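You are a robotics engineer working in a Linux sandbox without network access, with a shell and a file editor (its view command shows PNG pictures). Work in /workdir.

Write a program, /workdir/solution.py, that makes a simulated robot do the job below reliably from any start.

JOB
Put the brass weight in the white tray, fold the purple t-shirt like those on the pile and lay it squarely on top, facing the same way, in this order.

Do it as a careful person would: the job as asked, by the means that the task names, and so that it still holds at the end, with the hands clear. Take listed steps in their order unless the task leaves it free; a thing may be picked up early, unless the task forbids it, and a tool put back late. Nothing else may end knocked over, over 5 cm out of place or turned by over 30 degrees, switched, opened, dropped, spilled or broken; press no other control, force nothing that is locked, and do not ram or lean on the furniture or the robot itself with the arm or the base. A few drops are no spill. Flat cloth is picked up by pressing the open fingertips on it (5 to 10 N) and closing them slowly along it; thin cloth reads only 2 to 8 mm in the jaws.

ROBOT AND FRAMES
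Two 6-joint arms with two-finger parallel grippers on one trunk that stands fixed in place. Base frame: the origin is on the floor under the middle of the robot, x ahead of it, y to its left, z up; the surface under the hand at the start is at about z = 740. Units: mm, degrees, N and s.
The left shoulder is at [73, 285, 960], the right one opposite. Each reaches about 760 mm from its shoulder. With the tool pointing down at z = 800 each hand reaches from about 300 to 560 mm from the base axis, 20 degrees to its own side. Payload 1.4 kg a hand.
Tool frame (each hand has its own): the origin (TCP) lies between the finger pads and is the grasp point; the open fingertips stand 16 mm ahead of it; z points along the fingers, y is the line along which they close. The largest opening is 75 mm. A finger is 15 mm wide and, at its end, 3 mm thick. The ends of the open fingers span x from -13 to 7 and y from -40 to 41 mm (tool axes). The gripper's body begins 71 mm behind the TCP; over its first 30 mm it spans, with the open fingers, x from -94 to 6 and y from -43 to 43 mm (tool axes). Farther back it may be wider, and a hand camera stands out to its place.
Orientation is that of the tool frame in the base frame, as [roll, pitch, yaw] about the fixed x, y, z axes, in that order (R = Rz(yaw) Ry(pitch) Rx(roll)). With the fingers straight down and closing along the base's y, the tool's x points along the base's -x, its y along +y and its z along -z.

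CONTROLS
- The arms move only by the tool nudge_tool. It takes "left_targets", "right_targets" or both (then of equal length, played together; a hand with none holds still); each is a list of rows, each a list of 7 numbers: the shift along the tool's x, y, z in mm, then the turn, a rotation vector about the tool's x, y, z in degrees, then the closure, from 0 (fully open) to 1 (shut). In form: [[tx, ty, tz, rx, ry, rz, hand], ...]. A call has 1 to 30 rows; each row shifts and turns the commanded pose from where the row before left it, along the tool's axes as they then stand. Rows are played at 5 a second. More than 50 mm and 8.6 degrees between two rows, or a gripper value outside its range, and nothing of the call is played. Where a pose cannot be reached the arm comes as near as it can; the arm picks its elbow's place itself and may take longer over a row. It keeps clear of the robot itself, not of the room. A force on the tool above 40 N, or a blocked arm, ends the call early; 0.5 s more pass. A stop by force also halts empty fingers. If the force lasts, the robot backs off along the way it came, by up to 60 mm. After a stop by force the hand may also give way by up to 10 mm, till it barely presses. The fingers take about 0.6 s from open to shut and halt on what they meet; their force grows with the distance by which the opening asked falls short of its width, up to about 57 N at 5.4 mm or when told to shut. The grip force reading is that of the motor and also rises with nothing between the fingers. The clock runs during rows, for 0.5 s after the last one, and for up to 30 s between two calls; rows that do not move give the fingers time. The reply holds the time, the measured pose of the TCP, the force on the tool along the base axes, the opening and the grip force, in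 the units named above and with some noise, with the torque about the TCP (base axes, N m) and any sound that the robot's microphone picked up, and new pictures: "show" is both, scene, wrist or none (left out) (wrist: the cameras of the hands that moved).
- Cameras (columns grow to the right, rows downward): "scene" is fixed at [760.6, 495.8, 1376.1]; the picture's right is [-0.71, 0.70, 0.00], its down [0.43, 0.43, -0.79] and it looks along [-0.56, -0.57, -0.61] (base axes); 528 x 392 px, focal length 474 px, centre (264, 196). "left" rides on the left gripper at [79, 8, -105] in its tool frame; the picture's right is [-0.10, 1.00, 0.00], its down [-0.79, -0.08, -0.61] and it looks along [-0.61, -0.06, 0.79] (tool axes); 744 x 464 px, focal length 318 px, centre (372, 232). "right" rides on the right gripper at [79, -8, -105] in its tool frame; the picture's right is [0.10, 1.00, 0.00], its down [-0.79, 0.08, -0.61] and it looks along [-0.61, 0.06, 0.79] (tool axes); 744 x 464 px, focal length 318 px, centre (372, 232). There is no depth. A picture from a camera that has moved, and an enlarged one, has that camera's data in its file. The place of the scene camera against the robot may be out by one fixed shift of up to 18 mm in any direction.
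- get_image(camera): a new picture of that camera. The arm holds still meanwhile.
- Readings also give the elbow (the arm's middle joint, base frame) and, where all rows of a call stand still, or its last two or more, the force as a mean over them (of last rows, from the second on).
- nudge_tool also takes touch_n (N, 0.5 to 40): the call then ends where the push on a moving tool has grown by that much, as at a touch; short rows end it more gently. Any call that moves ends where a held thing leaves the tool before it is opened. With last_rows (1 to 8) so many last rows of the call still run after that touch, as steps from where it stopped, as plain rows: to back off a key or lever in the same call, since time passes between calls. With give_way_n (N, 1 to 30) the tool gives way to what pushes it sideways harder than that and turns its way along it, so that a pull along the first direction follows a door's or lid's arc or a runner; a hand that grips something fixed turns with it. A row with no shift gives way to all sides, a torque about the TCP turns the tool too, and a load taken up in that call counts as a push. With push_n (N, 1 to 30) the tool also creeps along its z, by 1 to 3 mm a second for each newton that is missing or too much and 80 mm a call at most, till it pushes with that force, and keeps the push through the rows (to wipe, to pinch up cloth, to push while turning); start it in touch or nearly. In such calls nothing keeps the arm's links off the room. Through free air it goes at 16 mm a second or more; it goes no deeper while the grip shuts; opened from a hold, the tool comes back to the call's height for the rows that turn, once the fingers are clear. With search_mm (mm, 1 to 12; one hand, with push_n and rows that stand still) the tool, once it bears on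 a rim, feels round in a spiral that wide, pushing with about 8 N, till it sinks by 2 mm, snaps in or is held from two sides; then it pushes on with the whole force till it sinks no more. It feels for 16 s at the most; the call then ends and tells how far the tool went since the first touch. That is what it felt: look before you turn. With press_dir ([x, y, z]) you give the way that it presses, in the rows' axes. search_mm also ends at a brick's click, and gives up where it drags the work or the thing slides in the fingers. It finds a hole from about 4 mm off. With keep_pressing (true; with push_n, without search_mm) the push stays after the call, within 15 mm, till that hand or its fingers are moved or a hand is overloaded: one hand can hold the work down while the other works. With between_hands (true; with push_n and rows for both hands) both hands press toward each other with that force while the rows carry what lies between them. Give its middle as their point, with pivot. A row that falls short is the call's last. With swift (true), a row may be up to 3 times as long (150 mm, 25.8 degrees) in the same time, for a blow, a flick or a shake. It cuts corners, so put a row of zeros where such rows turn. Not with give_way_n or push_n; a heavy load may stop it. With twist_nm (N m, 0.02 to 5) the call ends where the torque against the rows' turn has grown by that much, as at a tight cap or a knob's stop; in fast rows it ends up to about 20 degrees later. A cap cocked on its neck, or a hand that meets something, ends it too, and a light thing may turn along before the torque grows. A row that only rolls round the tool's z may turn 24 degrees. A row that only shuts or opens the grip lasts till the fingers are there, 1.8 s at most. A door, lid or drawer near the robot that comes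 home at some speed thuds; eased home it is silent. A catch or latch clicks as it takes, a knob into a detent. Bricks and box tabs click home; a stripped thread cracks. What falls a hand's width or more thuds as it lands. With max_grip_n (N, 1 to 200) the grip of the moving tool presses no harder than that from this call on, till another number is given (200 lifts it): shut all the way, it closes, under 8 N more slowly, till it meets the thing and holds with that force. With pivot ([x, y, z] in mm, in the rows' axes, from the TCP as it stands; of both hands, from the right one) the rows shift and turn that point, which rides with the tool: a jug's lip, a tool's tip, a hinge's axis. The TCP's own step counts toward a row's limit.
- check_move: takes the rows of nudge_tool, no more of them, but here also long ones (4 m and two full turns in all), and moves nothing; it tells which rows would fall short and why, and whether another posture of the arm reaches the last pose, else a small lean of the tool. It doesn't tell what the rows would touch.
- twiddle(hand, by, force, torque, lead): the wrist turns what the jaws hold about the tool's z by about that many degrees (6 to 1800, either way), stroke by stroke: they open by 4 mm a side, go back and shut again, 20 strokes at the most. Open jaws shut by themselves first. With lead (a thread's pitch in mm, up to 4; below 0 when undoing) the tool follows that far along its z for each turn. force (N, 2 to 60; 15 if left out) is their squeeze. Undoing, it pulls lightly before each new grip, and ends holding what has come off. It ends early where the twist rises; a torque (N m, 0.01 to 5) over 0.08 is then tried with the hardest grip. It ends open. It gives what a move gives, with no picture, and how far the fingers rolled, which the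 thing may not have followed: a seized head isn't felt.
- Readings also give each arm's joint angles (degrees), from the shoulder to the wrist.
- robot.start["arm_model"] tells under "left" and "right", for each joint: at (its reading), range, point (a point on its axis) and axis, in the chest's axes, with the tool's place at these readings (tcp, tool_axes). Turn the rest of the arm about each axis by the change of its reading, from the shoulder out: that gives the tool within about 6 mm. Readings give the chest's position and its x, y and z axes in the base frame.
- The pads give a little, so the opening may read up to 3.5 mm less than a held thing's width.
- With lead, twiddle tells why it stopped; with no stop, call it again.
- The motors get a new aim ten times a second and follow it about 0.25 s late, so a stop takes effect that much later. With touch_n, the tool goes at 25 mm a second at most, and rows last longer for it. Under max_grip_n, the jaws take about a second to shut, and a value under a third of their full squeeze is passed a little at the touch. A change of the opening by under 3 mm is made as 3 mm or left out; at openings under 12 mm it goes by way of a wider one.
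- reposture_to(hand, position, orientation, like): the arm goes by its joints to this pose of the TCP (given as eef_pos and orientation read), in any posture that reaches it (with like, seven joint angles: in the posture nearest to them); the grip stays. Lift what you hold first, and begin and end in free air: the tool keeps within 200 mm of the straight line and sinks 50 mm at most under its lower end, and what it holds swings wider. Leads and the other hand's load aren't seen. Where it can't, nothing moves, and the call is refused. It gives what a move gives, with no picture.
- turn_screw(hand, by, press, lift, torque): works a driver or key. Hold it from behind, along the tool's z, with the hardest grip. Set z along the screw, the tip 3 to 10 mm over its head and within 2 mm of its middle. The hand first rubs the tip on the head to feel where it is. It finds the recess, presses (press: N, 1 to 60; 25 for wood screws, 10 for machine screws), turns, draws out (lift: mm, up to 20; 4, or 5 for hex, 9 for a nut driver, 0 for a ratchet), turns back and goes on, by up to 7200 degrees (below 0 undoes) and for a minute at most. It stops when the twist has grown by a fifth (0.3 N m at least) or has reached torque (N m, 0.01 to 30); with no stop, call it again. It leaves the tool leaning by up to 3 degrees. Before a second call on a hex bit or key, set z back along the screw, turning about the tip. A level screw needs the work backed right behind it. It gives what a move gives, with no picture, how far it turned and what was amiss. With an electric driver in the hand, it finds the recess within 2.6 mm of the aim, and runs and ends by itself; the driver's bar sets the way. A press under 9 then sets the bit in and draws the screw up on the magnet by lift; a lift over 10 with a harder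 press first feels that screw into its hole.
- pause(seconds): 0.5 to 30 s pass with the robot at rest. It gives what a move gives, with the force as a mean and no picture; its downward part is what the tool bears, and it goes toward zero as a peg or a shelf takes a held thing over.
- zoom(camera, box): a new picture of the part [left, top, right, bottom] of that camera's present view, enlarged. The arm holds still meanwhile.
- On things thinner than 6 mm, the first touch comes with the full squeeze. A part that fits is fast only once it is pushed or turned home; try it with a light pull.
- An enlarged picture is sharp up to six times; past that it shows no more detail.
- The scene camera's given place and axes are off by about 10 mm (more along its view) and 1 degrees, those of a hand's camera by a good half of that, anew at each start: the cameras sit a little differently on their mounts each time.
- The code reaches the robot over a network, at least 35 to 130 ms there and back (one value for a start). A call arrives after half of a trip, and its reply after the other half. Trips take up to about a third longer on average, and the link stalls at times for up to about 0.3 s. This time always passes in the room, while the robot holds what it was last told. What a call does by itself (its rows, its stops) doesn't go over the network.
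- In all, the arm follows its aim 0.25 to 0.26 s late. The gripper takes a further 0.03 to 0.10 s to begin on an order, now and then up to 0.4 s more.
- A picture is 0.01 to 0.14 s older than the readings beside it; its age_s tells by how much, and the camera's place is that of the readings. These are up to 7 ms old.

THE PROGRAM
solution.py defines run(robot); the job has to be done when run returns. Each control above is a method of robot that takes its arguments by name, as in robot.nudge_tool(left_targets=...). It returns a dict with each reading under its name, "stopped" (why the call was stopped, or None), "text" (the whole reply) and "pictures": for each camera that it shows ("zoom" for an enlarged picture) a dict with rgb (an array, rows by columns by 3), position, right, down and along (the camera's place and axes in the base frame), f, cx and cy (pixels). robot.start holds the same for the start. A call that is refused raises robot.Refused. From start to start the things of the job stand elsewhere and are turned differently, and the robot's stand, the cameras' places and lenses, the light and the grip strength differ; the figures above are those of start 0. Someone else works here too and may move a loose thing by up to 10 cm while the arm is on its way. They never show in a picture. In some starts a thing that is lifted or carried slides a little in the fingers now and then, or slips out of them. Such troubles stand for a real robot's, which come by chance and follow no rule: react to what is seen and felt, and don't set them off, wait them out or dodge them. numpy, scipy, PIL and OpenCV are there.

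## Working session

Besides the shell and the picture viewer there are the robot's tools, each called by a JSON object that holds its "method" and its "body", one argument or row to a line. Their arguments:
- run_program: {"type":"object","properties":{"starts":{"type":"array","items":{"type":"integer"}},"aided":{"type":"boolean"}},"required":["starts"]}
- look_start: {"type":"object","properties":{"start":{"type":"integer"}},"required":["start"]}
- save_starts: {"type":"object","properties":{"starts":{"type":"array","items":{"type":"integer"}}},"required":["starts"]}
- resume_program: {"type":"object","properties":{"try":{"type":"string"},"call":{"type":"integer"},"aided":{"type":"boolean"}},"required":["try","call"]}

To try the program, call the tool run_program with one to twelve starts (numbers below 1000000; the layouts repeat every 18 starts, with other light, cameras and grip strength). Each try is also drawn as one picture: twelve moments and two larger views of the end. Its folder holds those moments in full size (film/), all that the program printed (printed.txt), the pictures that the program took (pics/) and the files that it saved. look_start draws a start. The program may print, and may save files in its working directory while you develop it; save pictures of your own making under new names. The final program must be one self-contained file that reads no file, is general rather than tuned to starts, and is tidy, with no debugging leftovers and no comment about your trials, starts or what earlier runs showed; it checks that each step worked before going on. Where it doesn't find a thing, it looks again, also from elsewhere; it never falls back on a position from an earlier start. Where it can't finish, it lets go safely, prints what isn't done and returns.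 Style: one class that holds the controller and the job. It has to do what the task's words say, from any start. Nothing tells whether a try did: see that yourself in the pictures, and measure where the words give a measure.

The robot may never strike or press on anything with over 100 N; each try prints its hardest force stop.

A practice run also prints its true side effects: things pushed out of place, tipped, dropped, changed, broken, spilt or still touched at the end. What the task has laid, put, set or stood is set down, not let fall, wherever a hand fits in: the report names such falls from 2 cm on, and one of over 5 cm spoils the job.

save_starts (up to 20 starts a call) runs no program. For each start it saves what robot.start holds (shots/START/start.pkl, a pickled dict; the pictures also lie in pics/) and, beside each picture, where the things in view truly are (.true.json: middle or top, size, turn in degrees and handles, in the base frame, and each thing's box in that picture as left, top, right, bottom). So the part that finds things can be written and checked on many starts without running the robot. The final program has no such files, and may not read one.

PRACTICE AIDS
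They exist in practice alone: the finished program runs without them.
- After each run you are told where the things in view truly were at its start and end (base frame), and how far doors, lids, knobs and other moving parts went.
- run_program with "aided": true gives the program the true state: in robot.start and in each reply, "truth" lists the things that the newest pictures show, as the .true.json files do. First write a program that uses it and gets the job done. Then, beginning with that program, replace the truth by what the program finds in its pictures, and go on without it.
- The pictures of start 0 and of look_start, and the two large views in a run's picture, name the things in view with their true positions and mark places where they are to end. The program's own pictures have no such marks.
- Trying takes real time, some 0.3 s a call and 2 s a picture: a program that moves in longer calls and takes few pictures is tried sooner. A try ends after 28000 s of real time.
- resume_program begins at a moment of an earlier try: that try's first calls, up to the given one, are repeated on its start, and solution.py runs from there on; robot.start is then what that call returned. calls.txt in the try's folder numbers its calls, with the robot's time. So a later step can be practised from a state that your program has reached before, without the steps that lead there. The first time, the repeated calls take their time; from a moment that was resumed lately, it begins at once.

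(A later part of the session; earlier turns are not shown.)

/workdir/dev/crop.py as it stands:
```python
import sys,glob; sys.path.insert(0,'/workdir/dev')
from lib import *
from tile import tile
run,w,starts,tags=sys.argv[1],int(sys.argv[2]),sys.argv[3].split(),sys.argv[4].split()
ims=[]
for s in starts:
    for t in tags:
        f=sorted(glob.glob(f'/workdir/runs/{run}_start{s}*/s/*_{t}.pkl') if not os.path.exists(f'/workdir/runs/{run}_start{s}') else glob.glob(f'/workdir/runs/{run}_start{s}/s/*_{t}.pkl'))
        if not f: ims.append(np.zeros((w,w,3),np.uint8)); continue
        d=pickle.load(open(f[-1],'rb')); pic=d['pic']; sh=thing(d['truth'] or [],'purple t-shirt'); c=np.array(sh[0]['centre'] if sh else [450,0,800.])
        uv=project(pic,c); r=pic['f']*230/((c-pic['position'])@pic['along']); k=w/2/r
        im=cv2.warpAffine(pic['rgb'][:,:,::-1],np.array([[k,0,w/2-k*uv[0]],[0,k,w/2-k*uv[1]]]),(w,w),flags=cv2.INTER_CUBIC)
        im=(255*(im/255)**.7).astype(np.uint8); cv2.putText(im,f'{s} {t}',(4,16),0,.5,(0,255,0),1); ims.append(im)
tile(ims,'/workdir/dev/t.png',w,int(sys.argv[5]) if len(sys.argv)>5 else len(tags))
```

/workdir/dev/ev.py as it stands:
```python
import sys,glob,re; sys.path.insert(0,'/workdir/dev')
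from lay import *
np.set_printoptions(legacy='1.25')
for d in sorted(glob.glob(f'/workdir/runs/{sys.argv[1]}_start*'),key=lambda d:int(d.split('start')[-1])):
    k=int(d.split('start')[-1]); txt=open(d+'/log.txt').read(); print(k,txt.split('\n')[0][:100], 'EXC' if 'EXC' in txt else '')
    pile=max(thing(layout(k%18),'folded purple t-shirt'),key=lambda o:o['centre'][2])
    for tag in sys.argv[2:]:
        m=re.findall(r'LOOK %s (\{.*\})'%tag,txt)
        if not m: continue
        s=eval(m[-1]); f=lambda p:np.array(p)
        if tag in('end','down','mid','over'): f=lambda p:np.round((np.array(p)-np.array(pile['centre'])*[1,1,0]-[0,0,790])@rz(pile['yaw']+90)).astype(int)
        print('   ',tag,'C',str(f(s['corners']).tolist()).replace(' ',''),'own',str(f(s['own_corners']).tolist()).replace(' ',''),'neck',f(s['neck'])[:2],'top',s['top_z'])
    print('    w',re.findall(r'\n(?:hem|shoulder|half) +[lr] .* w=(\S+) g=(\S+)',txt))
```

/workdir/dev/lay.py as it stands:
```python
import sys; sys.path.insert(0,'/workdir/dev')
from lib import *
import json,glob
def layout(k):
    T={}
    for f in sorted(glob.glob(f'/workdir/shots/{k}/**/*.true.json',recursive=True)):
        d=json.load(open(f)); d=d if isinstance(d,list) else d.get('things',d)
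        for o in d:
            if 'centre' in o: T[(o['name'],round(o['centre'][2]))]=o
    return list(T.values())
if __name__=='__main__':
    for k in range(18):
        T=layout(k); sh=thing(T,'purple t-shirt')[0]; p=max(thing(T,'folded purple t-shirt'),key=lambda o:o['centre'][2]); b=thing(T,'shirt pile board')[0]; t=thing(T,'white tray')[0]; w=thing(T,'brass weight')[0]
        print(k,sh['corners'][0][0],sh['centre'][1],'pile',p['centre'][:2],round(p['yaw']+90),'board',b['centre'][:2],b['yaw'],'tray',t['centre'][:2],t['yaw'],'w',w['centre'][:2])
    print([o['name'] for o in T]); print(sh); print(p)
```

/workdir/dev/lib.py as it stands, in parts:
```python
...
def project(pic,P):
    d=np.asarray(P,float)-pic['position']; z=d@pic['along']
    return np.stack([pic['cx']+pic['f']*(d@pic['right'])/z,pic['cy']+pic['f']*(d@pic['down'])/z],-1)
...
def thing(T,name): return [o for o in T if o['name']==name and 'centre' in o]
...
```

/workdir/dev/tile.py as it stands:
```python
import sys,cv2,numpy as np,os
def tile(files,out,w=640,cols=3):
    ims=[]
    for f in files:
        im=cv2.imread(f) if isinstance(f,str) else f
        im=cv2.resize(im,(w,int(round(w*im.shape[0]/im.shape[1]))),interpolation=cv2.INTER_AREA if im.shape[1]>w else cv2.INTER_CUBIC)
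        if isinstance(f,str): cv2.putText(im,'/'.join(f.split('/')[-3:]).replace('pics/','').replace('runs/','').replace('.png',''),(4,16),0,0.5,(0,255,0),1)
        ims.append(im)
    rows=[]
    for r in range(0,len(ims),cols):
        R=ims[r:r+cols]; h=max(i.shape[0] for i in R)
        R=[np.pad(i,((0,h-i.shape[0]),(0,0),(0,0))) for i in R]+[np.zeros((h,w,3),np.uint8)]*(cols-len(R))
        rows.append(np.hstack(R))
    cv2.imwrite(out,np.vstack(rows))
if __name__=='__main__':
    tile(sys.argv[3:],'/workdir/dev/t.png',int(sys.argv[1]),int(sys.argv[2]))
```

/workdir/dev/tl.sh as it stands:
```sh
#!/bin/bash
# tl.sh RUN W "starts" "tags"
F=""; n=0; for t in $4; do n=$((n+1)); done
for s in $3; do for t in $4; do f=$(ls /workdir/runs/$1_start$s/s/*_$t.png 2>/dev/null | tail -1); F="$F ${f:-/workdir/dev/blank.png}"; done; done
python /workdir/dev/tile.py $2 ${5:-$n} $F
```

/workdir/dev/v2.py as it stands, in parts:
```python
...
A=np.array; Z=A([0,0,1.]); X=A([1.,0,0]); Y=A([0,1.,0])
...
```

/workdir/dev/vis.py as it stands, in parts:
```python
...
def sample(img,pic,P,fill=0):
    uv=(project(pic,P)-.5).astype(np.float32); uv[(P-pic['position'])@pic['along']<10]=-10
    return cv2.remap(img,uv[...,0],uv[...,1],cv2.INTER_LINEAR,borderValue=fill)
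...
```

```bash
cd /workdir; python dev/ev.py 013 strip end | cut -c1-220; for s in 49 121 139 157; do grep -B3 "^EXC" runs/013_start$s/log.txt | head -3| cut -c1-300; done; python dev/crop.py 013 260 "13 31 67 85 103 175" "scene_strip scene_h2 scene_over scene_mid scene_endzoom left_end" 6
```

```text
13 ({'hemyaw': -25, 'uh': 60, 'hl': 155}, {}) 
    strip C [[273,-72,745],[290,-245,742],[701,-216,754],[687,-42,745]] own [[275,-153,742],[285,-185,742],[617,-82,741],[630,-207,750]] neck [ 698 -128] top 765
    end C [[-104,-88,22],[90,-113,17],[97,98,11],[-102,73,18]] own [[110,67,10],[101,-53,6],[55,25,5],[78,-13,7]] neck [103  -2] top 826
    w [('3.2', '13.6'), ('4.0', '9.1'), ('3.6', '54.1'), ('5.2', '15.4')]
31 ({'uh': 50, 'hl': 150}, {'inset': 4, 'op2': 70}) 
    strip C [[275,-85,748],[280,-239,744],[699,-212,763],[680,-43,746]] own [[278,-159,744],[281,-180,742],[604,-88,741],[637,-206,756]] neck [ 695 -129] top 767
    end C [[-98,86,20],[-92,-93,18],[96,-116,3],[102,105,-3]] own [[102,46,8],[88,-89,7],[83,-41,5],[95,16,4]] neck [120  23] top 825
    w [('3.5', '12.1'), ('3.2', '7.9'), ('3.8', '54.6'), ('3.2', '54.2')]
49 ({'hemyaw': -25, 'uh': 60, 'hl': 155}, {'roll': 30}) EXC
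    w []
67 ({'uh': 50, 'hl': 150}, {'gap2': 36}) 
    strip C [[277,-79,751],[281,-234,742],[697,-217,748],[689,-46,747]] own [[282,-159,747],[282,-174,742],[608,-86,741],[640,-206,751]] neck [ 697 -127] top 764
    end C [[-96,-95,18],[88,-100,26],[91,101,-1],[-100,88,19]] own [[98,36,12],[87,-84,12],[49,6,9],[76,-5,6]] neck [103   7] top 831
    w [('3.4', '11.5'), ('3.4', '11.0'), ('4.4', '54.3'), ('3.9', '19.3')]
85 ({'hemyaw': -25, 'uh': 60, 'hl': 155}, {'land': 'A'}) 
    strip C [[278,-67,754],[284,-236,752],[702,-216,753],[691,-42,750]] own [[279,-144,743],[284,-170,742],[616,-82,741],[631,-199,749]] neck [ 701 -127] top 763
    end C [[-125,-92,23],[52,-110,5],[53,104,3],[-125,87,-6]] own [[56,55,1],[56,-66,7],[23,-24,6],[38,22,6]] neck [70 -4] top 839
    w [('3.5', '17.3'), ('3.9', '15.5'), ('4.7', '54.5'), ('3.5', '53.6')]
103 ({'uh': 50, 'hl': 150}, {'land': 'D'}) 
    strip C [[279,-71,748],[285,-217,753],[702,-222,745],[693,-47,748]] own [[282,-147,745],[295,-144,741],[624,-81,741],[636,-203,751]] neck [ 703 -124] top 765
    end C [[-99,-95,8],[98,-105,13],[88,101,10],[-102,69,18]] own [[106,48,10],[93,-28,10],[58,28,9],[79,-20,12]] neck [105   3] top 826
    w [('3.4', '11.4'), ('4.1', '9.7'), ('4.1', '53.9'), ('4.1', '53.7')]
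121 ({'uh': 50, 'hl': 150}, {'roll': 30, 'inset': 6, 'op2': 70}) EXC
    w [('3.3', '11.6'), ('4.0', '16.9')]
139 ({'uh': 50, 'hl': 150}, {'land': 'S'}) EXC
    w [('2.5', '6.0'), ('2.0', '6.4')]
157 ({'uh': 50, 'hl': 150}, {'land': 'A', 'inset': 6, 'gap2': 32}) EXC
    w [('1.9', '53.6'), ('0.0', '41.7')]
175 ({'hemyaw': -25, 'uh': 60, 'hl': 155}, {'inset': 4, 'op2': 70, 'gap2': 34}) 
    strip C [[280,-68,749],[300,-240,752],[701,-227,745],[695,-43,744]] own [[282,-147,742],[294,-176,742],[621,-85,741],[634,-207,749]] neck [ 706 -129] top 761
    end C [[-98,-88,7],[89,-114,2],[108,91,14],[-105,76,17]] own [[106,66,11],[96,-64,5],[86,-31,7],[73,2,5]] neck [104  35] top 826
    w [('3.5', '12.6'), ('4.3', '7.3'), ('6.2', '22.5'), ('3.5', '21.5')]
  [w3] rows 15 gap (221, 'fo', 'fo') margin {'left': 17} tilt {'left': 0}
w3         l t=9.3/12 p=[400.5 175.7 878.9] dp=[ -68.5 -172.3   64.9] dR=[  0.1   0.6 -26.6] F=[-0.3, -0.7, 0.1] w=0.0 g=7.4 stopped in row 9 (left hand): the held thing left the tool; the commanded pose is now the measured one
       {'stopped in row 9 (left hand)': 'the held thing left the tool; the commanded pose is now the measured one'}
open       l t=50.9/405 p=[294.1 -98.4 774.1] dp=[  9.9 -15.6   8.6] dR=[-3.3 -2.6  0.5] F=[-0.08, 0.06, 0.39] w=30.1 g=0.1 
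open       r t=50.9/405 p=[678.9 -52.7 772.4] dp=[-2.9  0.5  8.2] dR=[-0.1  0.7  0.6] F=[-4.92, -2.04, 1.71] w=29.8 g=0.0 
       {'left hand out of reach, approached as far as the arm can': "row 1 (row 1: the arm can't take that pose from this posture; short by 0.0 mm and 3.0 degrees)"}
laid       l t=48.8/437 p=[ 286.6 -248.2  895.7] dp=[   2.4 -165.4  130.2] dR=[-36.3  26.7  24. ] F=[0.7, -0.6, 0.2] w=2.5 g=5.8 stopped in row 1 (right hand): the held thing left the tool; the commanded pose is now the measured one
laid       r t=48.8/437 p=[ 681.3 -265.5  940.4] dp=[  -0.5 -212.3  176.2] dR=[ 0.4 -1.4  8.7] F=[-1.4, -1.1, -0.1] w=0.6 g=0.0 stopped in row 1 (right hand): the held thing left the tool; the commanded pose is now the measured one
       {'stopped in row 1 (right hand)': 'the held thing left the tool; the commanded pose is now the measured one'}
open       l t=42.0/299 p=[ 281.5 -101.9  775.8] dp=[ -2.7 -19.1  10.3] dR=[-4.3  0.5 -1. ] F=[-1.44, 1.11, 0.55] w=29.6 g=0.0 
open       r t=42.0/299 p=[680.5 -53.6 765.9] dp=[-1.3 -0.4  1.7] dR=[-0.  -0.1  0.4] F=[2.52, 0.9, 0.38] w=30.0 g=0.0 
       {'left hand out of reach, approached as far as the arm can': "row 1 (row 1: the arm can't take that pose from this posture; short by 0.0 mm and 4.0 degrees)"}
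```

View /workdir/dev/t.png

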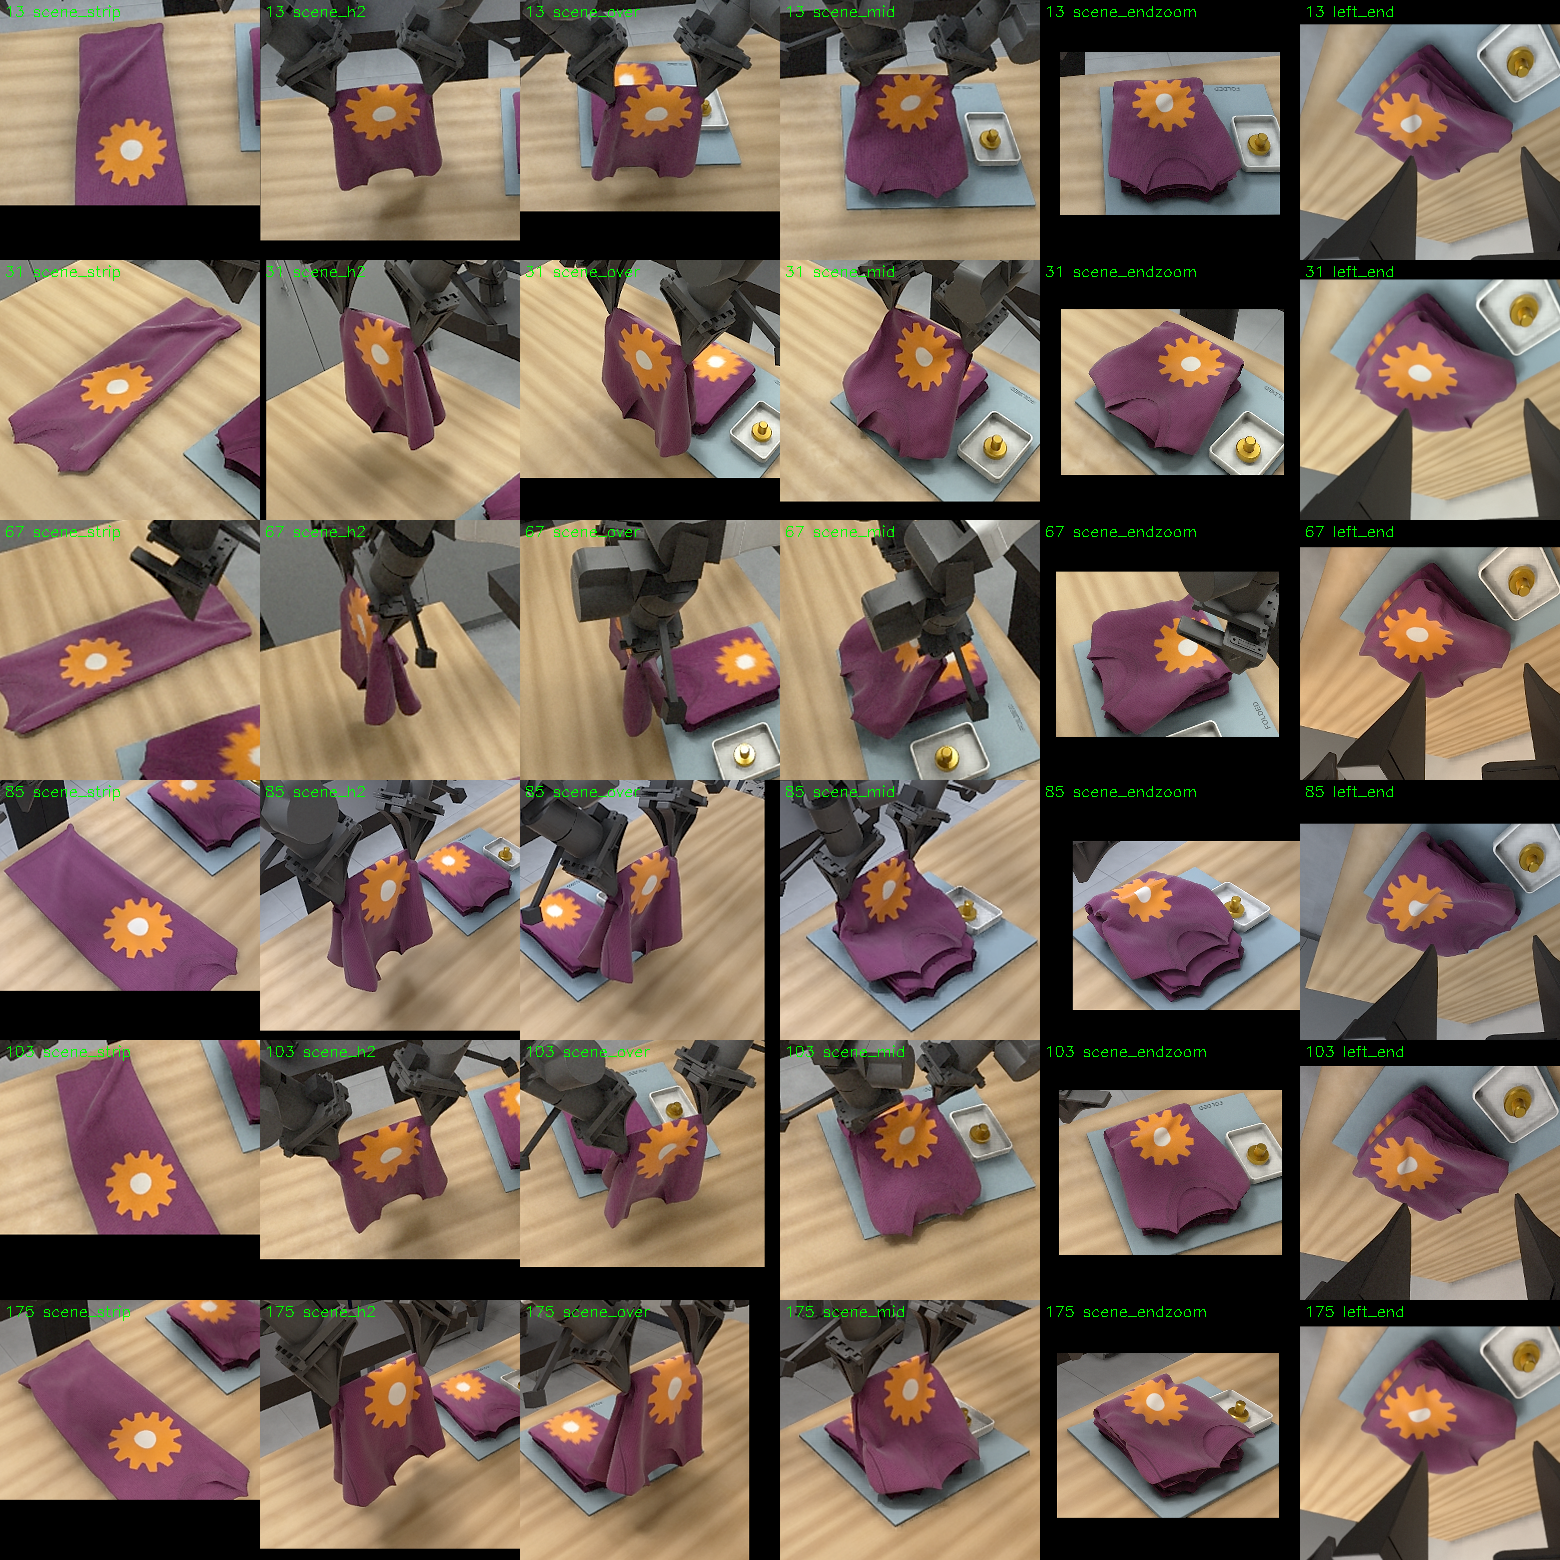

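```bash
cd /workdir && grep -E "^(hem|drag|shoulder|up|top|rev|laid) " runs/013_start139/log.txt | cut -c1-150; grep -hE "^shoulder " runs/013_start157/log.txt runs/012_start0/log.txt runs/008_start31/log.txt| cut -c1-150; grep -E "^w[12] " runs/013_start49/log.txt | cut -c1-150; grep -E "laid|\[open" runs/013_start121/log.txt | cut -c1-150; dev/tl.sh 013 400 "139 157 13" "right_shoulder0 right_shoulder left_hem0 left_hem"
```

```text
hem        l t=27.6/110 p=[ 321.  -211.8  767.3] dp=[  4.4 -10.7  26. ] dR=[-2.6 -1.2 -0.1] F=[0.5, 0.1, 6.2] w=2.5 g=6.0 
drag       l t=29.8/140 p=[ 246.5 -137.1  834.9] dp=[ 1.5 -1.3 -2.8] dR=[ 0.8 -0.3  0.2] F=[2.7, -4.8, -1.4] w=2.5 g=5.7 
drag       r t=29.8/140 p=[ 441.1 -381.8  914. ] dp=[-6.8 -1.8  2.2] dR=[-0.4  0.6  0.3] F=[-5.7, 0.8, -0.7] w=75.0 g=0.0 
shoulder   r t=40.5/345 p=[ 634.2 -140.3  761.7] dp=[ 7.6  0.9 21. ] dR=[ 0.1 -2.   0.1] F=[-7.5, -2.5, 4.0] w=2.0 g=6.4 
up         l t=41.8/371 p=[ 243.5 -131.3  856.4] dp=[ -1.5   4.5 -11.3] dR=[1.4 0.1 0.1] F=[-1.3, -0.4, -2.7] w=2.5 g=5.4 
up         r t=41.8/371 p=[ 623.  -144.4  839.5] dp=[ -2.5  -3.  -14.9] dR=[-0.7  1.4  0.1] F=[0.0, -0.1, -1.0] w=1.7 g=6.6 
top        l t=44.5/401 p=[ 288.5  -79.8 1066.3] dp=[  4.8  -0.1 -11.7] dR=[ 1.2 -0.7  0.6] F=[-0.07, 0.04, -2.86] w=2.5 g=6.2 
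top        r t=44.5/401 p=[ 676.7  -58.1 1111.8] dp=[-2.6 -3.9 -3.7] dR=[-0.1  1.1 -0.4] F=[-3.25, -1.29, -0.9] w=2.0 g=6.3 
rev        l t=47.2/425 p=[ 285.5 -249.   895.8] dp=[2.  4.7 2. ] dR=[ 0.6 -0.5  0.1] F=[-3.0, 5.6, 1.3] w=2.5 g=6.1 
rev        r t=47.2/425 p=[ 680.5 -266.5  940.5] dp=[-1.8  3.   2.5] dR=[ 0.3 -0.   0.3] F=[-11.5, 1.1, -2.2] w=1.7 g=6.7 
laid       l t=48.8/437 p=[ 286.6 -248.2  895.7] dp=[   2.4 -165.4  130.2] dR=[-36.3  26.7  24. ] F=[0.7, -0.6, 0.2] w=2.5 g=5.8 stopped in row 1 (rig
laid       r t=48.8/437 p=[ 681.3 -265.5  940.4] dp=[  -0.5 -212.3  176.2] dR=[ 0.4 -1.4  8.7] F=[-1.4, -1.1, -0.1] w=0.6 g=0.0 stopped in row 1 (righ
shoulder   r t=30.8/174 p=[ 641.1 -140.4  760.6] dp=[ 5.7  1.5 20. ] dR=[ 0.7 -1.4  0.1] F=[0.6, 0.9, 3.6] w=0.0 g=41.7 
shoulder   r t=36.8/213 p=[ 600.9 -248.1  759.4] dp=[ 5.8 -1.7 17.8] dR=[ 0.  -1.3  0. ] F=[-3.3, -0.9, 3.5] w=0.0 g=44.0 
shoulder   r t=39.0/289 p=[ 625.3 -119.9  761.8] dp=[ 8.7  5.  21. ] dR=[ 0.7 -2.2  0.3] F=[-0.6, 0.1, 4.7] w=3.5 g=11.4 
w1         l t=4.1/5 p=[327.8 -25.8 771.5] dp=[ 3.8 -2.8  7.5] dR=[-0.6 -0.8  0.5] F=[1.4, -3.0, 0.7] w=51.9 g=0.1 
w2         l t=6.5/8 p=[325.  -26.3 770.3] dp=[ 1.  -3.3  6.3] dR=[-0.8 -0.3  0.1] F=[-0.53, 0.48, 1.53] w=17.2 g=31.7 
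  [laid] rows 12 gap (48, 'j4', 'up') margin {'left': 17, 'right': 9} tilt {'left': 37, 'right': 47}
laid       l t=49.5/393 p=[290.7 -96.1 772.2] dp=[  6.5 -13.3   6.7] dR=[-2.6 -1.8  0.1] F=[2.5, -2.4, -1.0] w=3.2 g=11.4 
laid       r t=49.5/393 p=[676.4 -54.  771.8] dp=[-5.4 -0.8  7.6] dR=[-0.5  1.4  0.5] F=[-0.4, -0.6, 1.7] w=3.8 g=15.8 
  [open] rows 1 gap (48, 'j4', 'up') margin {'left': 56, 'right': 11} tilt {'left': 37, 'right': 47}
```

View /workdir/dev/t.png

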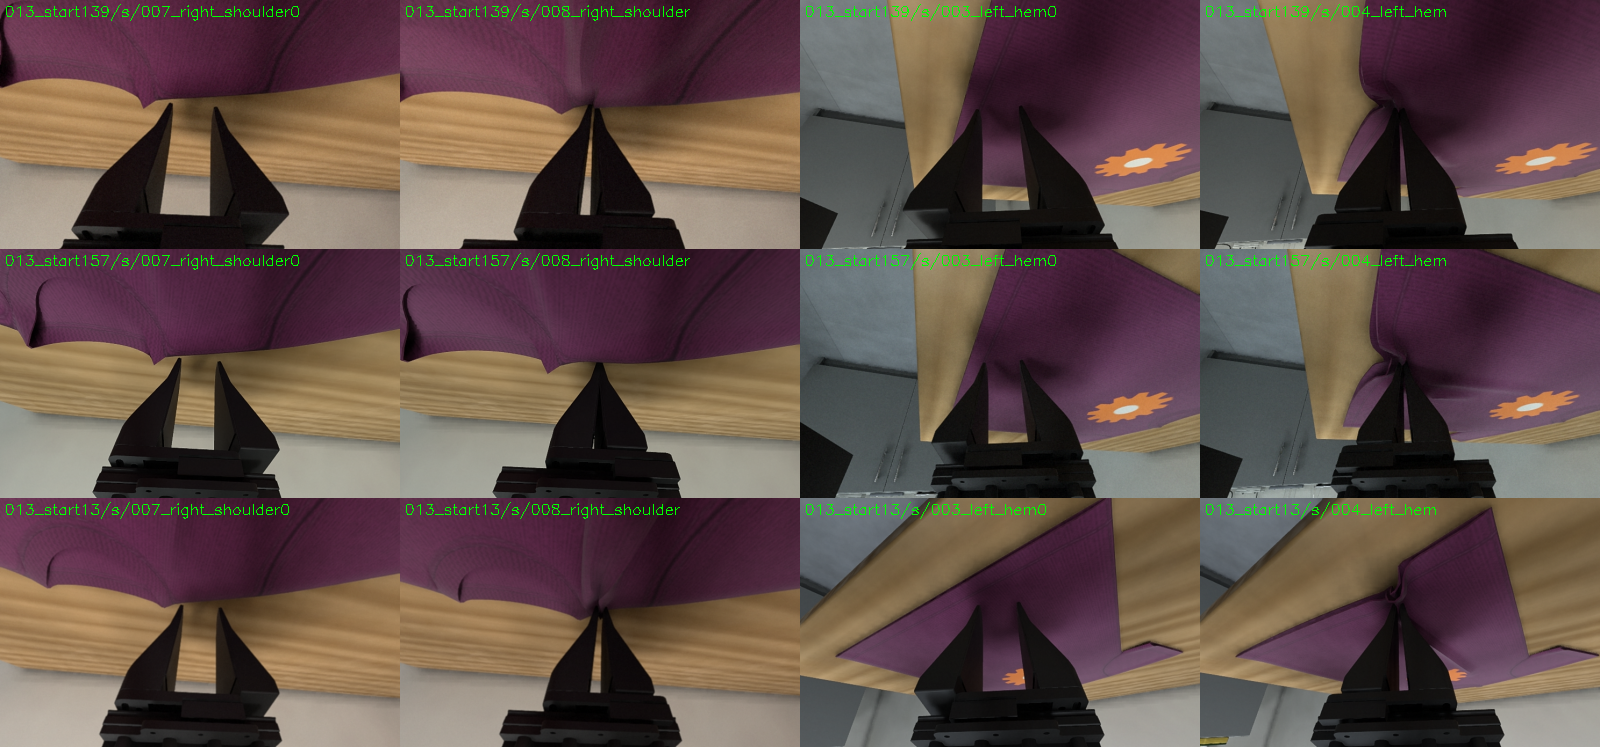

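```bash
cd /workdir && ls shots shots/3 shots/3/pics; python dev/tile.py 265 6 $(for k in $(seq 0 17); do ls shots/$k/pics/*scene.png; done) $(for k in 1 3 5 7 11 16; do ls shots/$k/pics/*left.png; done)  $(for k in 1 3 5 7 11 16; do ls shots/$k/pics/*right.png; done)
```

```text
shots:
0
1
10
11
12
13
14
15
16
17
2
3
4
5
6
7
8
9

shots/3:
pics
start.pkl

shots/3/pics:
000_left.json
000_left.png
000_left.true.json
000_right.json
000_right.png
000_right.true.json
000_scene.json
000_scene.png
000_scene.true.json
```

View /workdir/dev/t.png

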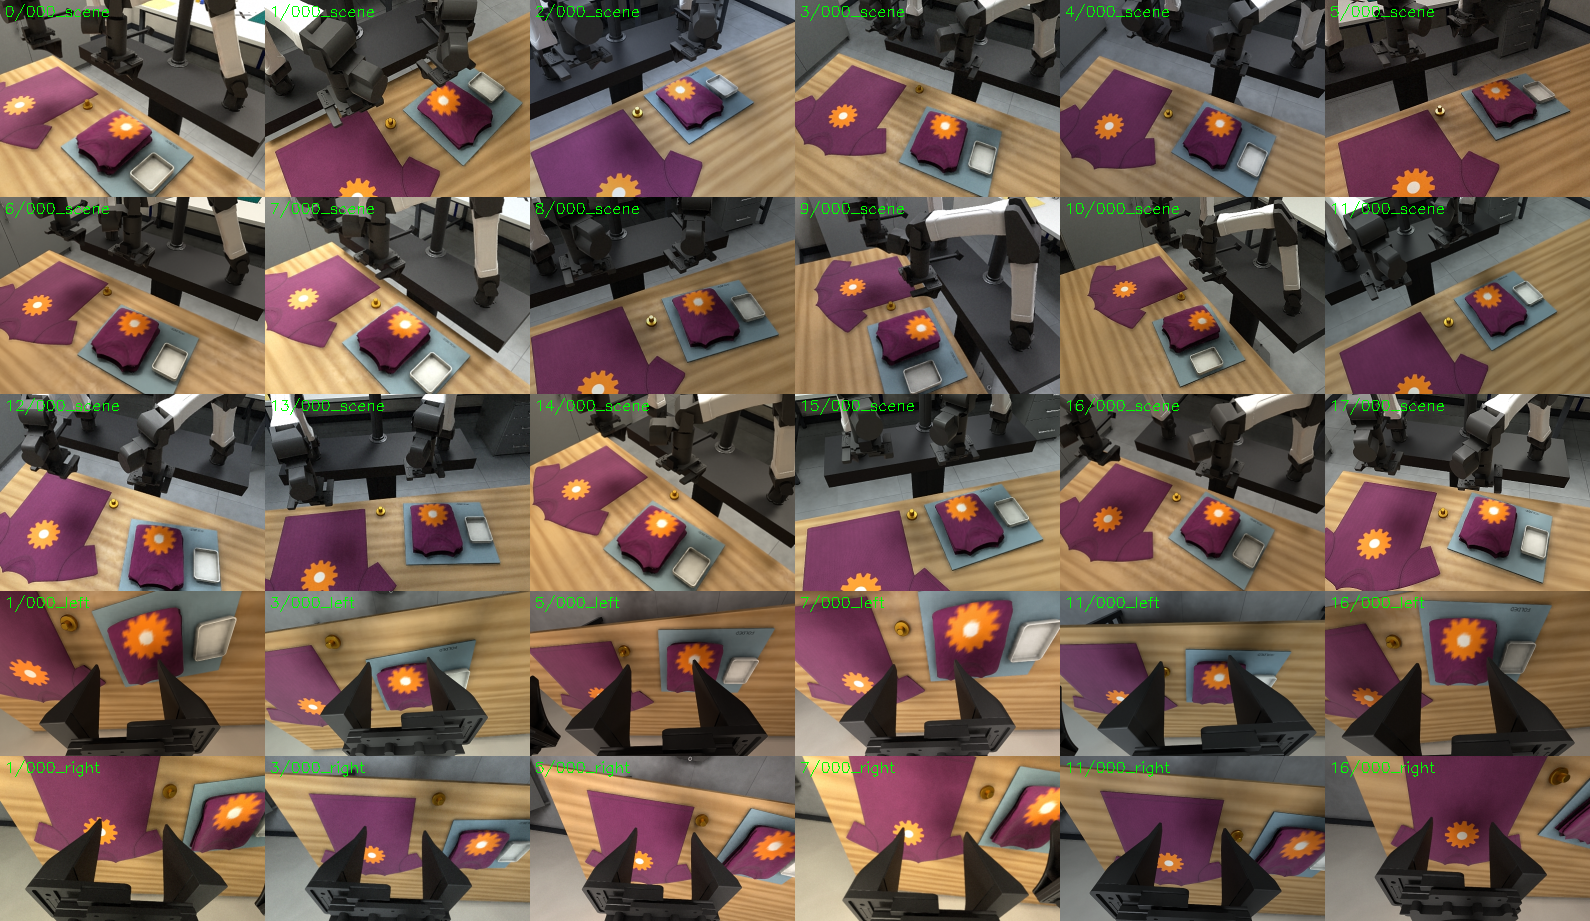

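{"method": "save_starts", "body": {
  "starts": [1000,1001,1002,1003,1004,1005,1006,1007,1008,1009,1010,1011,1012,1013,1014,1015,1016,1017]
}}

```text
shots/1000: start.pkl, pics/000_scene.true.json, pics/000_right.true.json, pics/000_left.true.json
shots/1001: start.pkl, pics/000_scene.true.json, pics/000_right.true.json, pics/000_left.true.json
shots/1002: start.pkl, pics/000_scene.true.json, pics/000_right.true.json, pics/000_left.true.json
shots/1003: start.pkl, pics/000_scene.true.json, pics/000_right.true.json, pics/000_left.true.json
shots/1004: start.pkl, pics/000_scene.true.json, pics/000_right.true.json, pics/000_left.true.json
shots/1005: start.pkl, pics/000_scene.true.json, pics/000_right.true.json, pics/000_left.true.json
shots/1006: start.pkl, pics/000_scene.true.json, pics/000_right.true.json, pics/000_left.true.json
shots/1007: start.pkl, pics/000_scene.true.json, pics/000_right.true.json, pics/000_left.true.json
shots/1008: start.pkl, pics/000_scene.true.json, pics/000_right.true.json, pics/000_left.true.json
shots/1009: start.pkl, pics/000_scene.true.json, pics/000_right.true.json, pics/000_left.true.json
shots/1010: start.pkl, pics/000_scene.true.json, pics/000_right.true.json, pics/000_left.true.json
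shots/1011: start.pkl, pics/000_scene.true.json, pics/000_right.true.json, pics/000_left.true.json
shots/1012: start.pkl, pics/000_scene.true.json, pics/000_right.true.json, pics/000_left.true.json
shots/1013: start.pkl, pics/000_scene.true.json, pics/000_right.true.json, pics/000_left.true.json
shots/1014: start.pkl, pics/000_scene.true.json, pics/000_right.true.json, pics/000_left.true.json
shots/1015: start.pkl, pics/000_scene.true.json, pics/000_right.true.json, pics/000_left.true.json
shots/1016: start.pkl, pics/000_scene.true.json, pics/000_right.true.json, pics/000_left.true.json
shots/1017: start.pkl, pics/000_scene.true.json, pics/000_right.true.json, pics/000_left.true.json
```

```bash
cd /workdir && cat > dev/col.py <<'EOF'
import sys; sys.path.insert(0,'/workdir/dev')
from lay import *
from vis import *
np.set_printoptions(precision=2,suppress=True,linewidth=200)
S={}
for k in list(range(18))+list(range(1000,1018)):
    st=pickle.load(open(f'/workdir/shots/{k}/start.pkl','rb')); T=layout(k%18); pic=st['pictures']['scene']
    f=np.log(cv2.GaussianBlur(pic['rgb'].astype(np.float32),(0,0),1.0)+8); c=np.dstack([f[...,0]-f[...,1],f[...,2]-f[...,1],f[...,1]])
    def med(p,r):
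        g=np.mgrid[-r:r:9j,-r:r:9j]; P=np.dstack([g[0]+p[0],g[1]+p[1],g[0]*0+p[2]]); v=sample(c,pic,P).reshape(-1,3); return v[v[:,2]>0]
    v=med([550,0,740],250); v=v[(v[:,0]>.05)&(v[:,1]<-.1)]; wood=np.median(v,0)
    sh=A(thing(T,'purple t-shirt')[0]['centre']); pl=A(max(thing(T,'folded purple t-shirt'),key=lambda o:o['centre'][2])['centre']); tr=A(thing(T,'white tray')[0]['centre']); w=A(thing(T,'brass weight')[0]['centre'])
    S.setdefault('wood',[]).append(wood)
    for n,p,r in [('shirt',sh+[-100,60,0],30),('pile',pl+[50,0,10],20),('gear',pl+[-60,0,10],40),('tray',tr,12),('board',tr+[-90,-10,-10],10)]:
        S.setdefault(n,[]).append(np.median(med(p,r),0)-wood)
    u,v=project(pic,w).astype(int); win=c[v-25:v+25,u-25:u+25].reshape(-1,3); S.setdefault('brass',[]).append(np.median(win[np.argsort(win[:,1])[:120]],0)-wood)
    S.setdefault('woodlow',[]).append(np.percentile(win,25,axis=0)-wood)
for n,v in S.items(): v=A(v); print(n,v.min(0),np.median(v,0),v.max(0))
for k in range(1000,1018): assert thing(layout(k),'brass weight')[0]['centre']==thing(layout(k%18),'brass weight')[0]['centre']
EOF
python dev/col.py
```

```text
wood [ 0.11 -0.5   4.61] [ 0.21 -0.34  4.93] [ 0.27 -0.25  5.45]
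shirt [ 0.28  0.64 -1.3 ] [ 0.49  0.76 -0.91] [ 0.56  0.88 -0.57]
pile [ 0.46  0.73 -1.73] [ 0.64  0.88 -1.22] [ 0.71  0.93 -0.77]
gear [-0.11 -0.88 -0.61] [ 0.38 -0.44 -0.07] [0.46 0.09 0.16]
tray [-0.23  0.23 -0.29] [-0.2   0.29  0.26] [-0.11  0.37  0.62]
board [-0.39  0.25 -1.32] [-0.35  0.37 -0.12] [0.44 0.63 0.12]
brass [ 0.05 -1.11 -0.86] [ 0.15 -0.84 -0.51] [ 0.24 -0.38 -0.15]
woodlow [-0.17 -0.14 -1.13] [-0.02 -0.01 -0.28] [0.01 0.05 0.03]
```

```bash
cd /workdir && cat > dev/per.py <<'EOF'
import cv2
import numpy as np
from scipy.optimize import least_squares
from scipy.spatial.transform import Rotation
X, Y, Z = np.eye(3)
TABLE=740.
def turn(v): return Rotation.from_rotvec(np.asarray(v, float), degrees=True).as_matrix()
def about_z(a): return turn([0,0,a])
def mirrored(half):
    half=np.array(half,float); return np.vstack([half*[1,-1],half[::-1]])
NECK=[(430,94),(442,66),(455,54),(441,39),(435,15)]
SHIRT=dict(outline=mirrored([(0,166.5),(272,166),(255,205),(346,252),(415,130)]+NECK),gear=280,top=742,walls=False)
PILE=dict(outline=mirrored([(226,94)]+NECK)-[340,0],gear=-60,top=788,walls=True)
def project(pic, points):
    d = np.asarray(points, float) - pic['position']
    depth = np.maximum(d @ pic['along'], 1e-3)
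    return np.stack([pic['cx'] + pic['f'] * (d @ pic['right']) / depth, pic['cy'] + pic['f'] * (d @ pic['down']) / depth], -1)
def on_plane(pic, pixels, z):
    uv=(np.asarray(pixels,float)-[pic['cx'],pic['cy']])/pic['f']
    rays=uv@np.array([pic['right'],pic['down']])+pic['along']
    return pic['position']+rays*((z-pic['position'][2])/np.minimum(rays[...,2:],-1e-3))
def sample(image,pic,points):
    uv=np.clip(project(pic,points)-.5,-9,9999).astype(np.float32)
    return cv2.remap(image.astype(np.float32),uv[...,0],uv[...,1],cv2.INTER_LINEAR)
def grid(z,step):
    x,y=np.mgrid[40:960:step,-840:640:step]; return np.dstack([x,y,np.full(x.shape,z)]).astype(float)
def tints(rgb):
    r,g,b=cv2.split(np.log(cv2.GaussianBlur(rgb.astype(np.float32),(0,0),1.0)+8)); return np.dstack([r-g,b-g,g])
def table_tint(pic):
    t=sample(tints(pic['rgb']),pic,grid(TABLE,10)[25:]).reshape(-1,3)
    t=t[(t[:,0]>0)&(t[:,1]<-.1)]
    return np.median(t[t[:,2]>np.percentile(t[:,2],90)-.6],0)
def classify(pic,wood):
    red,blue,light=cv2.split(tints(pic['rgb'])-wood.astype(np.float32))
    purple=(red>.1)&(red+blue>.55)&(blue>.15)
    yellow=blue<-.3
    brass=yellow&(red<-.42*blue)&(pic['rgb'][...,0]<245)
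    orange=~brass&~purple&(red-blue>.4)&(light>-.9)
    board=(blue-red>.6)&(red<-.2)&(light>-1.1)
    table=(abs(red)<.16)&(abs(blue)<.2)&(light>-.9)
    white=(abs(red+.19)<.09)&(abs(blue-.28)<.14)&(light>-.6)
    return dict(pic,purple=purple,brass=brass,orange=orange,board=board,ground=board|table,white=white)
def grown(mask,n): return cv2.dilate(mask.astype(np.uint8),np.ones((2*n+1,2*n+1),np.uint8))>0
def search(pic,shape,yaws):
    step=6; G=grid(shape['top'],step)
    cloth=sample(1.*(pic['purple']|pic['orange'])-pic['ground'],pic,G); gear=sample(pic['orange'],pic,G)
    best=(-np.inf,); mid=np.array([shape['outline'][:,0].mean(),0]); n=int(np.linalg.norm(shape['outline']-mid,axis=1).max()/step)+10
    for yaw in yaws:
        R=about_z(yaw)[:2,:2]; inside=np.zeros((2*n+1,2*n+1),np.float32); disc=inside.copy()
        cv2.fillPoly(inside,[np.round((shape['outline']-mid)@R.T/step+n)[:,::-1].astype(np.int32)],1)
        cv2.circle(disc,[int(v) for v in np.round(R@([shape['gear'],0]-mid)/step+n)[::-1]],10,3,-1)
        score=cv2.filter2D(cloth,-1,2*inside-grown(inside,9),borderType=cv2.BORDER_CONSTANT)+cv2.filter2D(gear,-1,disc,borderType=cv2.BORDER_CONSTANT)
        i=np.unravel_index(score.argmax(),score.shape)
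        best=max(best,(score[i]/inside.sum(),*(G[i][:2]-R@mid),yaw))
    return np.array(best[1:]),best[0]
def offsets(outline,points):
    sides=np.roll(outline,-1,0)-outline; length=np.linalg.norm(sides,axis=1); sides/=length[:,None]
    d=points[:,None]-outline; d-=np.clip((d*sides).sum(-1),0,length)[...,None]*sides
    dist=np.linalg.norm(d,axis=2); i=dist.argmin(1); normal=sides[i,::-1]*[1,-1]; k=np.arange(len(i))
    return dist[k,i]*np.sign((d[k,i]*normal).sum(1)),normal
def rim(inner,outer,n):
    v,u=np.nonzero(inner&grown(~inner,1)&grown(outer,n)); return np.c_[u,v]+.5
def refine(pic,shape,pose,pivot,z,slack=(3,3,6),reach=600):
    """slack: doubt about the camera's tilt (deg) and height"""
    def local(v,pixels):
        Q=turn([v[3],v[4],0]); cam=dict(pic,position=pivot+Q@(pic['position']-pivot),**{k:Q@pic[k] for k in('right','down','along')})
        return (on_plane(cam,pixels,z+v[5])[:,:2]-v[:2])@about_z(v[2])[:2,:2]
    def near(px):
        px=px[np.linalg.norm((on_plane(pic,px,z)-pivot)[:,:2],axis=1)<reach]; return px[::len(px)//500+1]
    E=near(rim(pic['purple']|pic['orange'],pic['ground'],4)); Gp=near(rim(pic['orange'],pic['purple'],3))
    v=v0=np.r_[pose,0,0,0]; gear=[shape['gear'],0]
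    for gate in(50,25,10):
        p=local(v,E); d,nrm=offsets(shape['outline'],p); ok=abs(d)<gate
        if shape['walls']: ok&=(((pic['position'][:2]-v[:2])@about_z(v[2])[:2,:2]-p)*nrm).sum(1)<0
        e=E[ok]; g=Gp[abs(np.linalg.norm(local(v,Gp)-gear,axis=1)-56)<gate+10]
        f=lambda v:np.r_[offsets(shape['outline'],local(v,e))[0],.3*(np.linalg.norm(local(v,g)-gear,axis=1)-56),6*(v-v0)/[40,40,15,*slack]]
        v=least_squares(f,v,loss='soft_l1',f_scale=gate/5,diff_step=None,max_nfev=12).x
    d=offsets(shape['outline'],local(v,e))[0]
    return v,len(e),np.median(abs(d)) if len(d) else 99,local(v,E),local(v,Gp)
EOF
cat > dev/pt.py <<'EOF'
import sys,time; sys.path.insert(0,'/workdir/dev')
from lay import layout,thing,pickle
from per import *
np.set_printoptions(precision=1,suppress=True,linewidth=200)
S={}; ims={n:np.zeros((560,600),np.float32) for n in('scene shirt','right shirt','scene pile','left pile')}
t=time.process_time()
for k in list(range(18))+list(range(1000,1018)):
    st=pickle.load(open(f'/workdir/shots/{k}/start.pkl','rb')); T=layout(k%18)
    sh=thing(T,'purple t-shirt')[0]; pl=max(thing(T,'folded purple t-shirt'),key=lambda o:o['centre'][2])
    tru={'shirt':[sh['corners'][0][0],sh['centre'][1],0],'pile':[*pl['centre'][:2],pl['yaw']+90]}
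    for n in ims:
        cam,o=n.split(); shape=dict(shirt=SHIRT,pile=PILE)[o]
        pic={k:(np.array(v) if k in('position','right','down','along') else v) for k,v in st['pictures'][cam].items()}; pic=classify(pic,table_tint(pic))
        p,sc=search(pic,shape,range(-30,31,10))
        piv=np.r_[p[:2],740] if cam=='scene' else np.array(st[cam+'_eef_pos'])
        v,m,d,E,G=refine(pic,shape,p,piv,shape['top'],(1,1,15) if cam=='scene' else(3,3,8))
        S.setdefault(n,[]).append(np.r_[p-tru[o],sc*10,v[:3]-tru[o],v[3:],m,d])
        for q in np.r_[E,G]*(1 if o=='shirt' else 2)+([50,300] if o=='shirt' else [280,300]):
            if 0<=q[0]<560 and 0<=q[1]<600: ims[n][int(q[0]),int(q[1])]+=1
print(time.process_time()-t)
for n,v in S.items(): v=np.array(v); print(n,'\n',v.min(0),'\n',v.mean(0),'\n',v.max(0),'\n',v.std(0))
out=[]
for n,im in ims.items():
    im=cv2.cvtColor(np.clip(im*70,0,255).astype(np.uint8),cv2.COLOR_GRAY2BGR); P=SHIRT['outline']+[50,300] if 'shirt' in n else PILE['outline']*2+[280,300]
    cv2.polylines(im,[P[:,::-1].astype(np.int32)],True,(0,0,255)); out.append(im[::-1])
cv2.imwrite('/workdir/dev/t.png',np.vstack([np.hstack(out[:2]),np.hstack(out[2:])]))
EOF
python dev/pt.py
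```

```text
15.836446125000002
scene shirt 
 [-31.1 -39.    0.    7.2 -37.8 -29.1  -1.5  -2.6  -0.4 -22.2 142.    0.6] 
 [ -3.1  -1.5   0.   12.5  -1.   -1.7   0.1  -0.1   1.3   1.1 219.4   1.5] 
 [ 30.9  23.    0.   17.5  34.1  20.6   1.4   0.8   4.8  23.9 274.    2.3] 
 [15.1 16.1  0.   2.9 14.4 10.9  0.7  0.6  1.1 11.7 26.   0.4]
right shirt 
 [-35.1 -29.6 -10.   10.8 -16.7 -12.4  -4.7  -5.1  -2.6 -16.1 207.    0.4] 
 [ -1.4   7.    0.3  12.4   0.2   4.1  -0.1  -0.4   0.1  -3.9 265.2   0.8] 
 [ 26.9  79.6  10.   14.6  17.   18.5   6.5   2.7   3.4  10.6 330.    1.1] 
 [17.  19.7  4.4  0.8  9.   6.9  2.6  1.9  1.7  5.5 25.   0.2]
scene pile 
 [ -9.9 -19.7 -14.   10.3 -55.2 -89.9  -1.4  -0.7  -0.3 -76.2  39.    1. ] 
 [ 14.    1.3  -2.   22.8  -9.4   8.6   1.4   1.2   0.4 -35.9  77.    1.7] 
 [ 45.2  30.7   8.   26.3 228.8  75.3  10.7   5.5   1.5 302.  103.    3.4] 
 [14.1 12.2  6.7  2.8 44.9 37.2  2.4  1.9  0.4 59.  14.5  0.5]
left pile 
 [-27.9 -40.8 -19.   16.1  -9.7 -15.8  -6.   -3.5  -4.3 -42.2  46.    0.8] 
 [ -5.4  -4.    0.8  18.8  12.5   2.1  -0.9   0.7   0.6 -26.9 102.8   1.1] 
 [ 15.2  18.7  18.   22.9  42.3  21.    3.7   5.6   6.7  -1.2 185.    1.7] 
 [11.4 14.6 10.5  1.6 10.7  9.5  2.3  1.9  2.4  9.6 30.2  0.2]
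```

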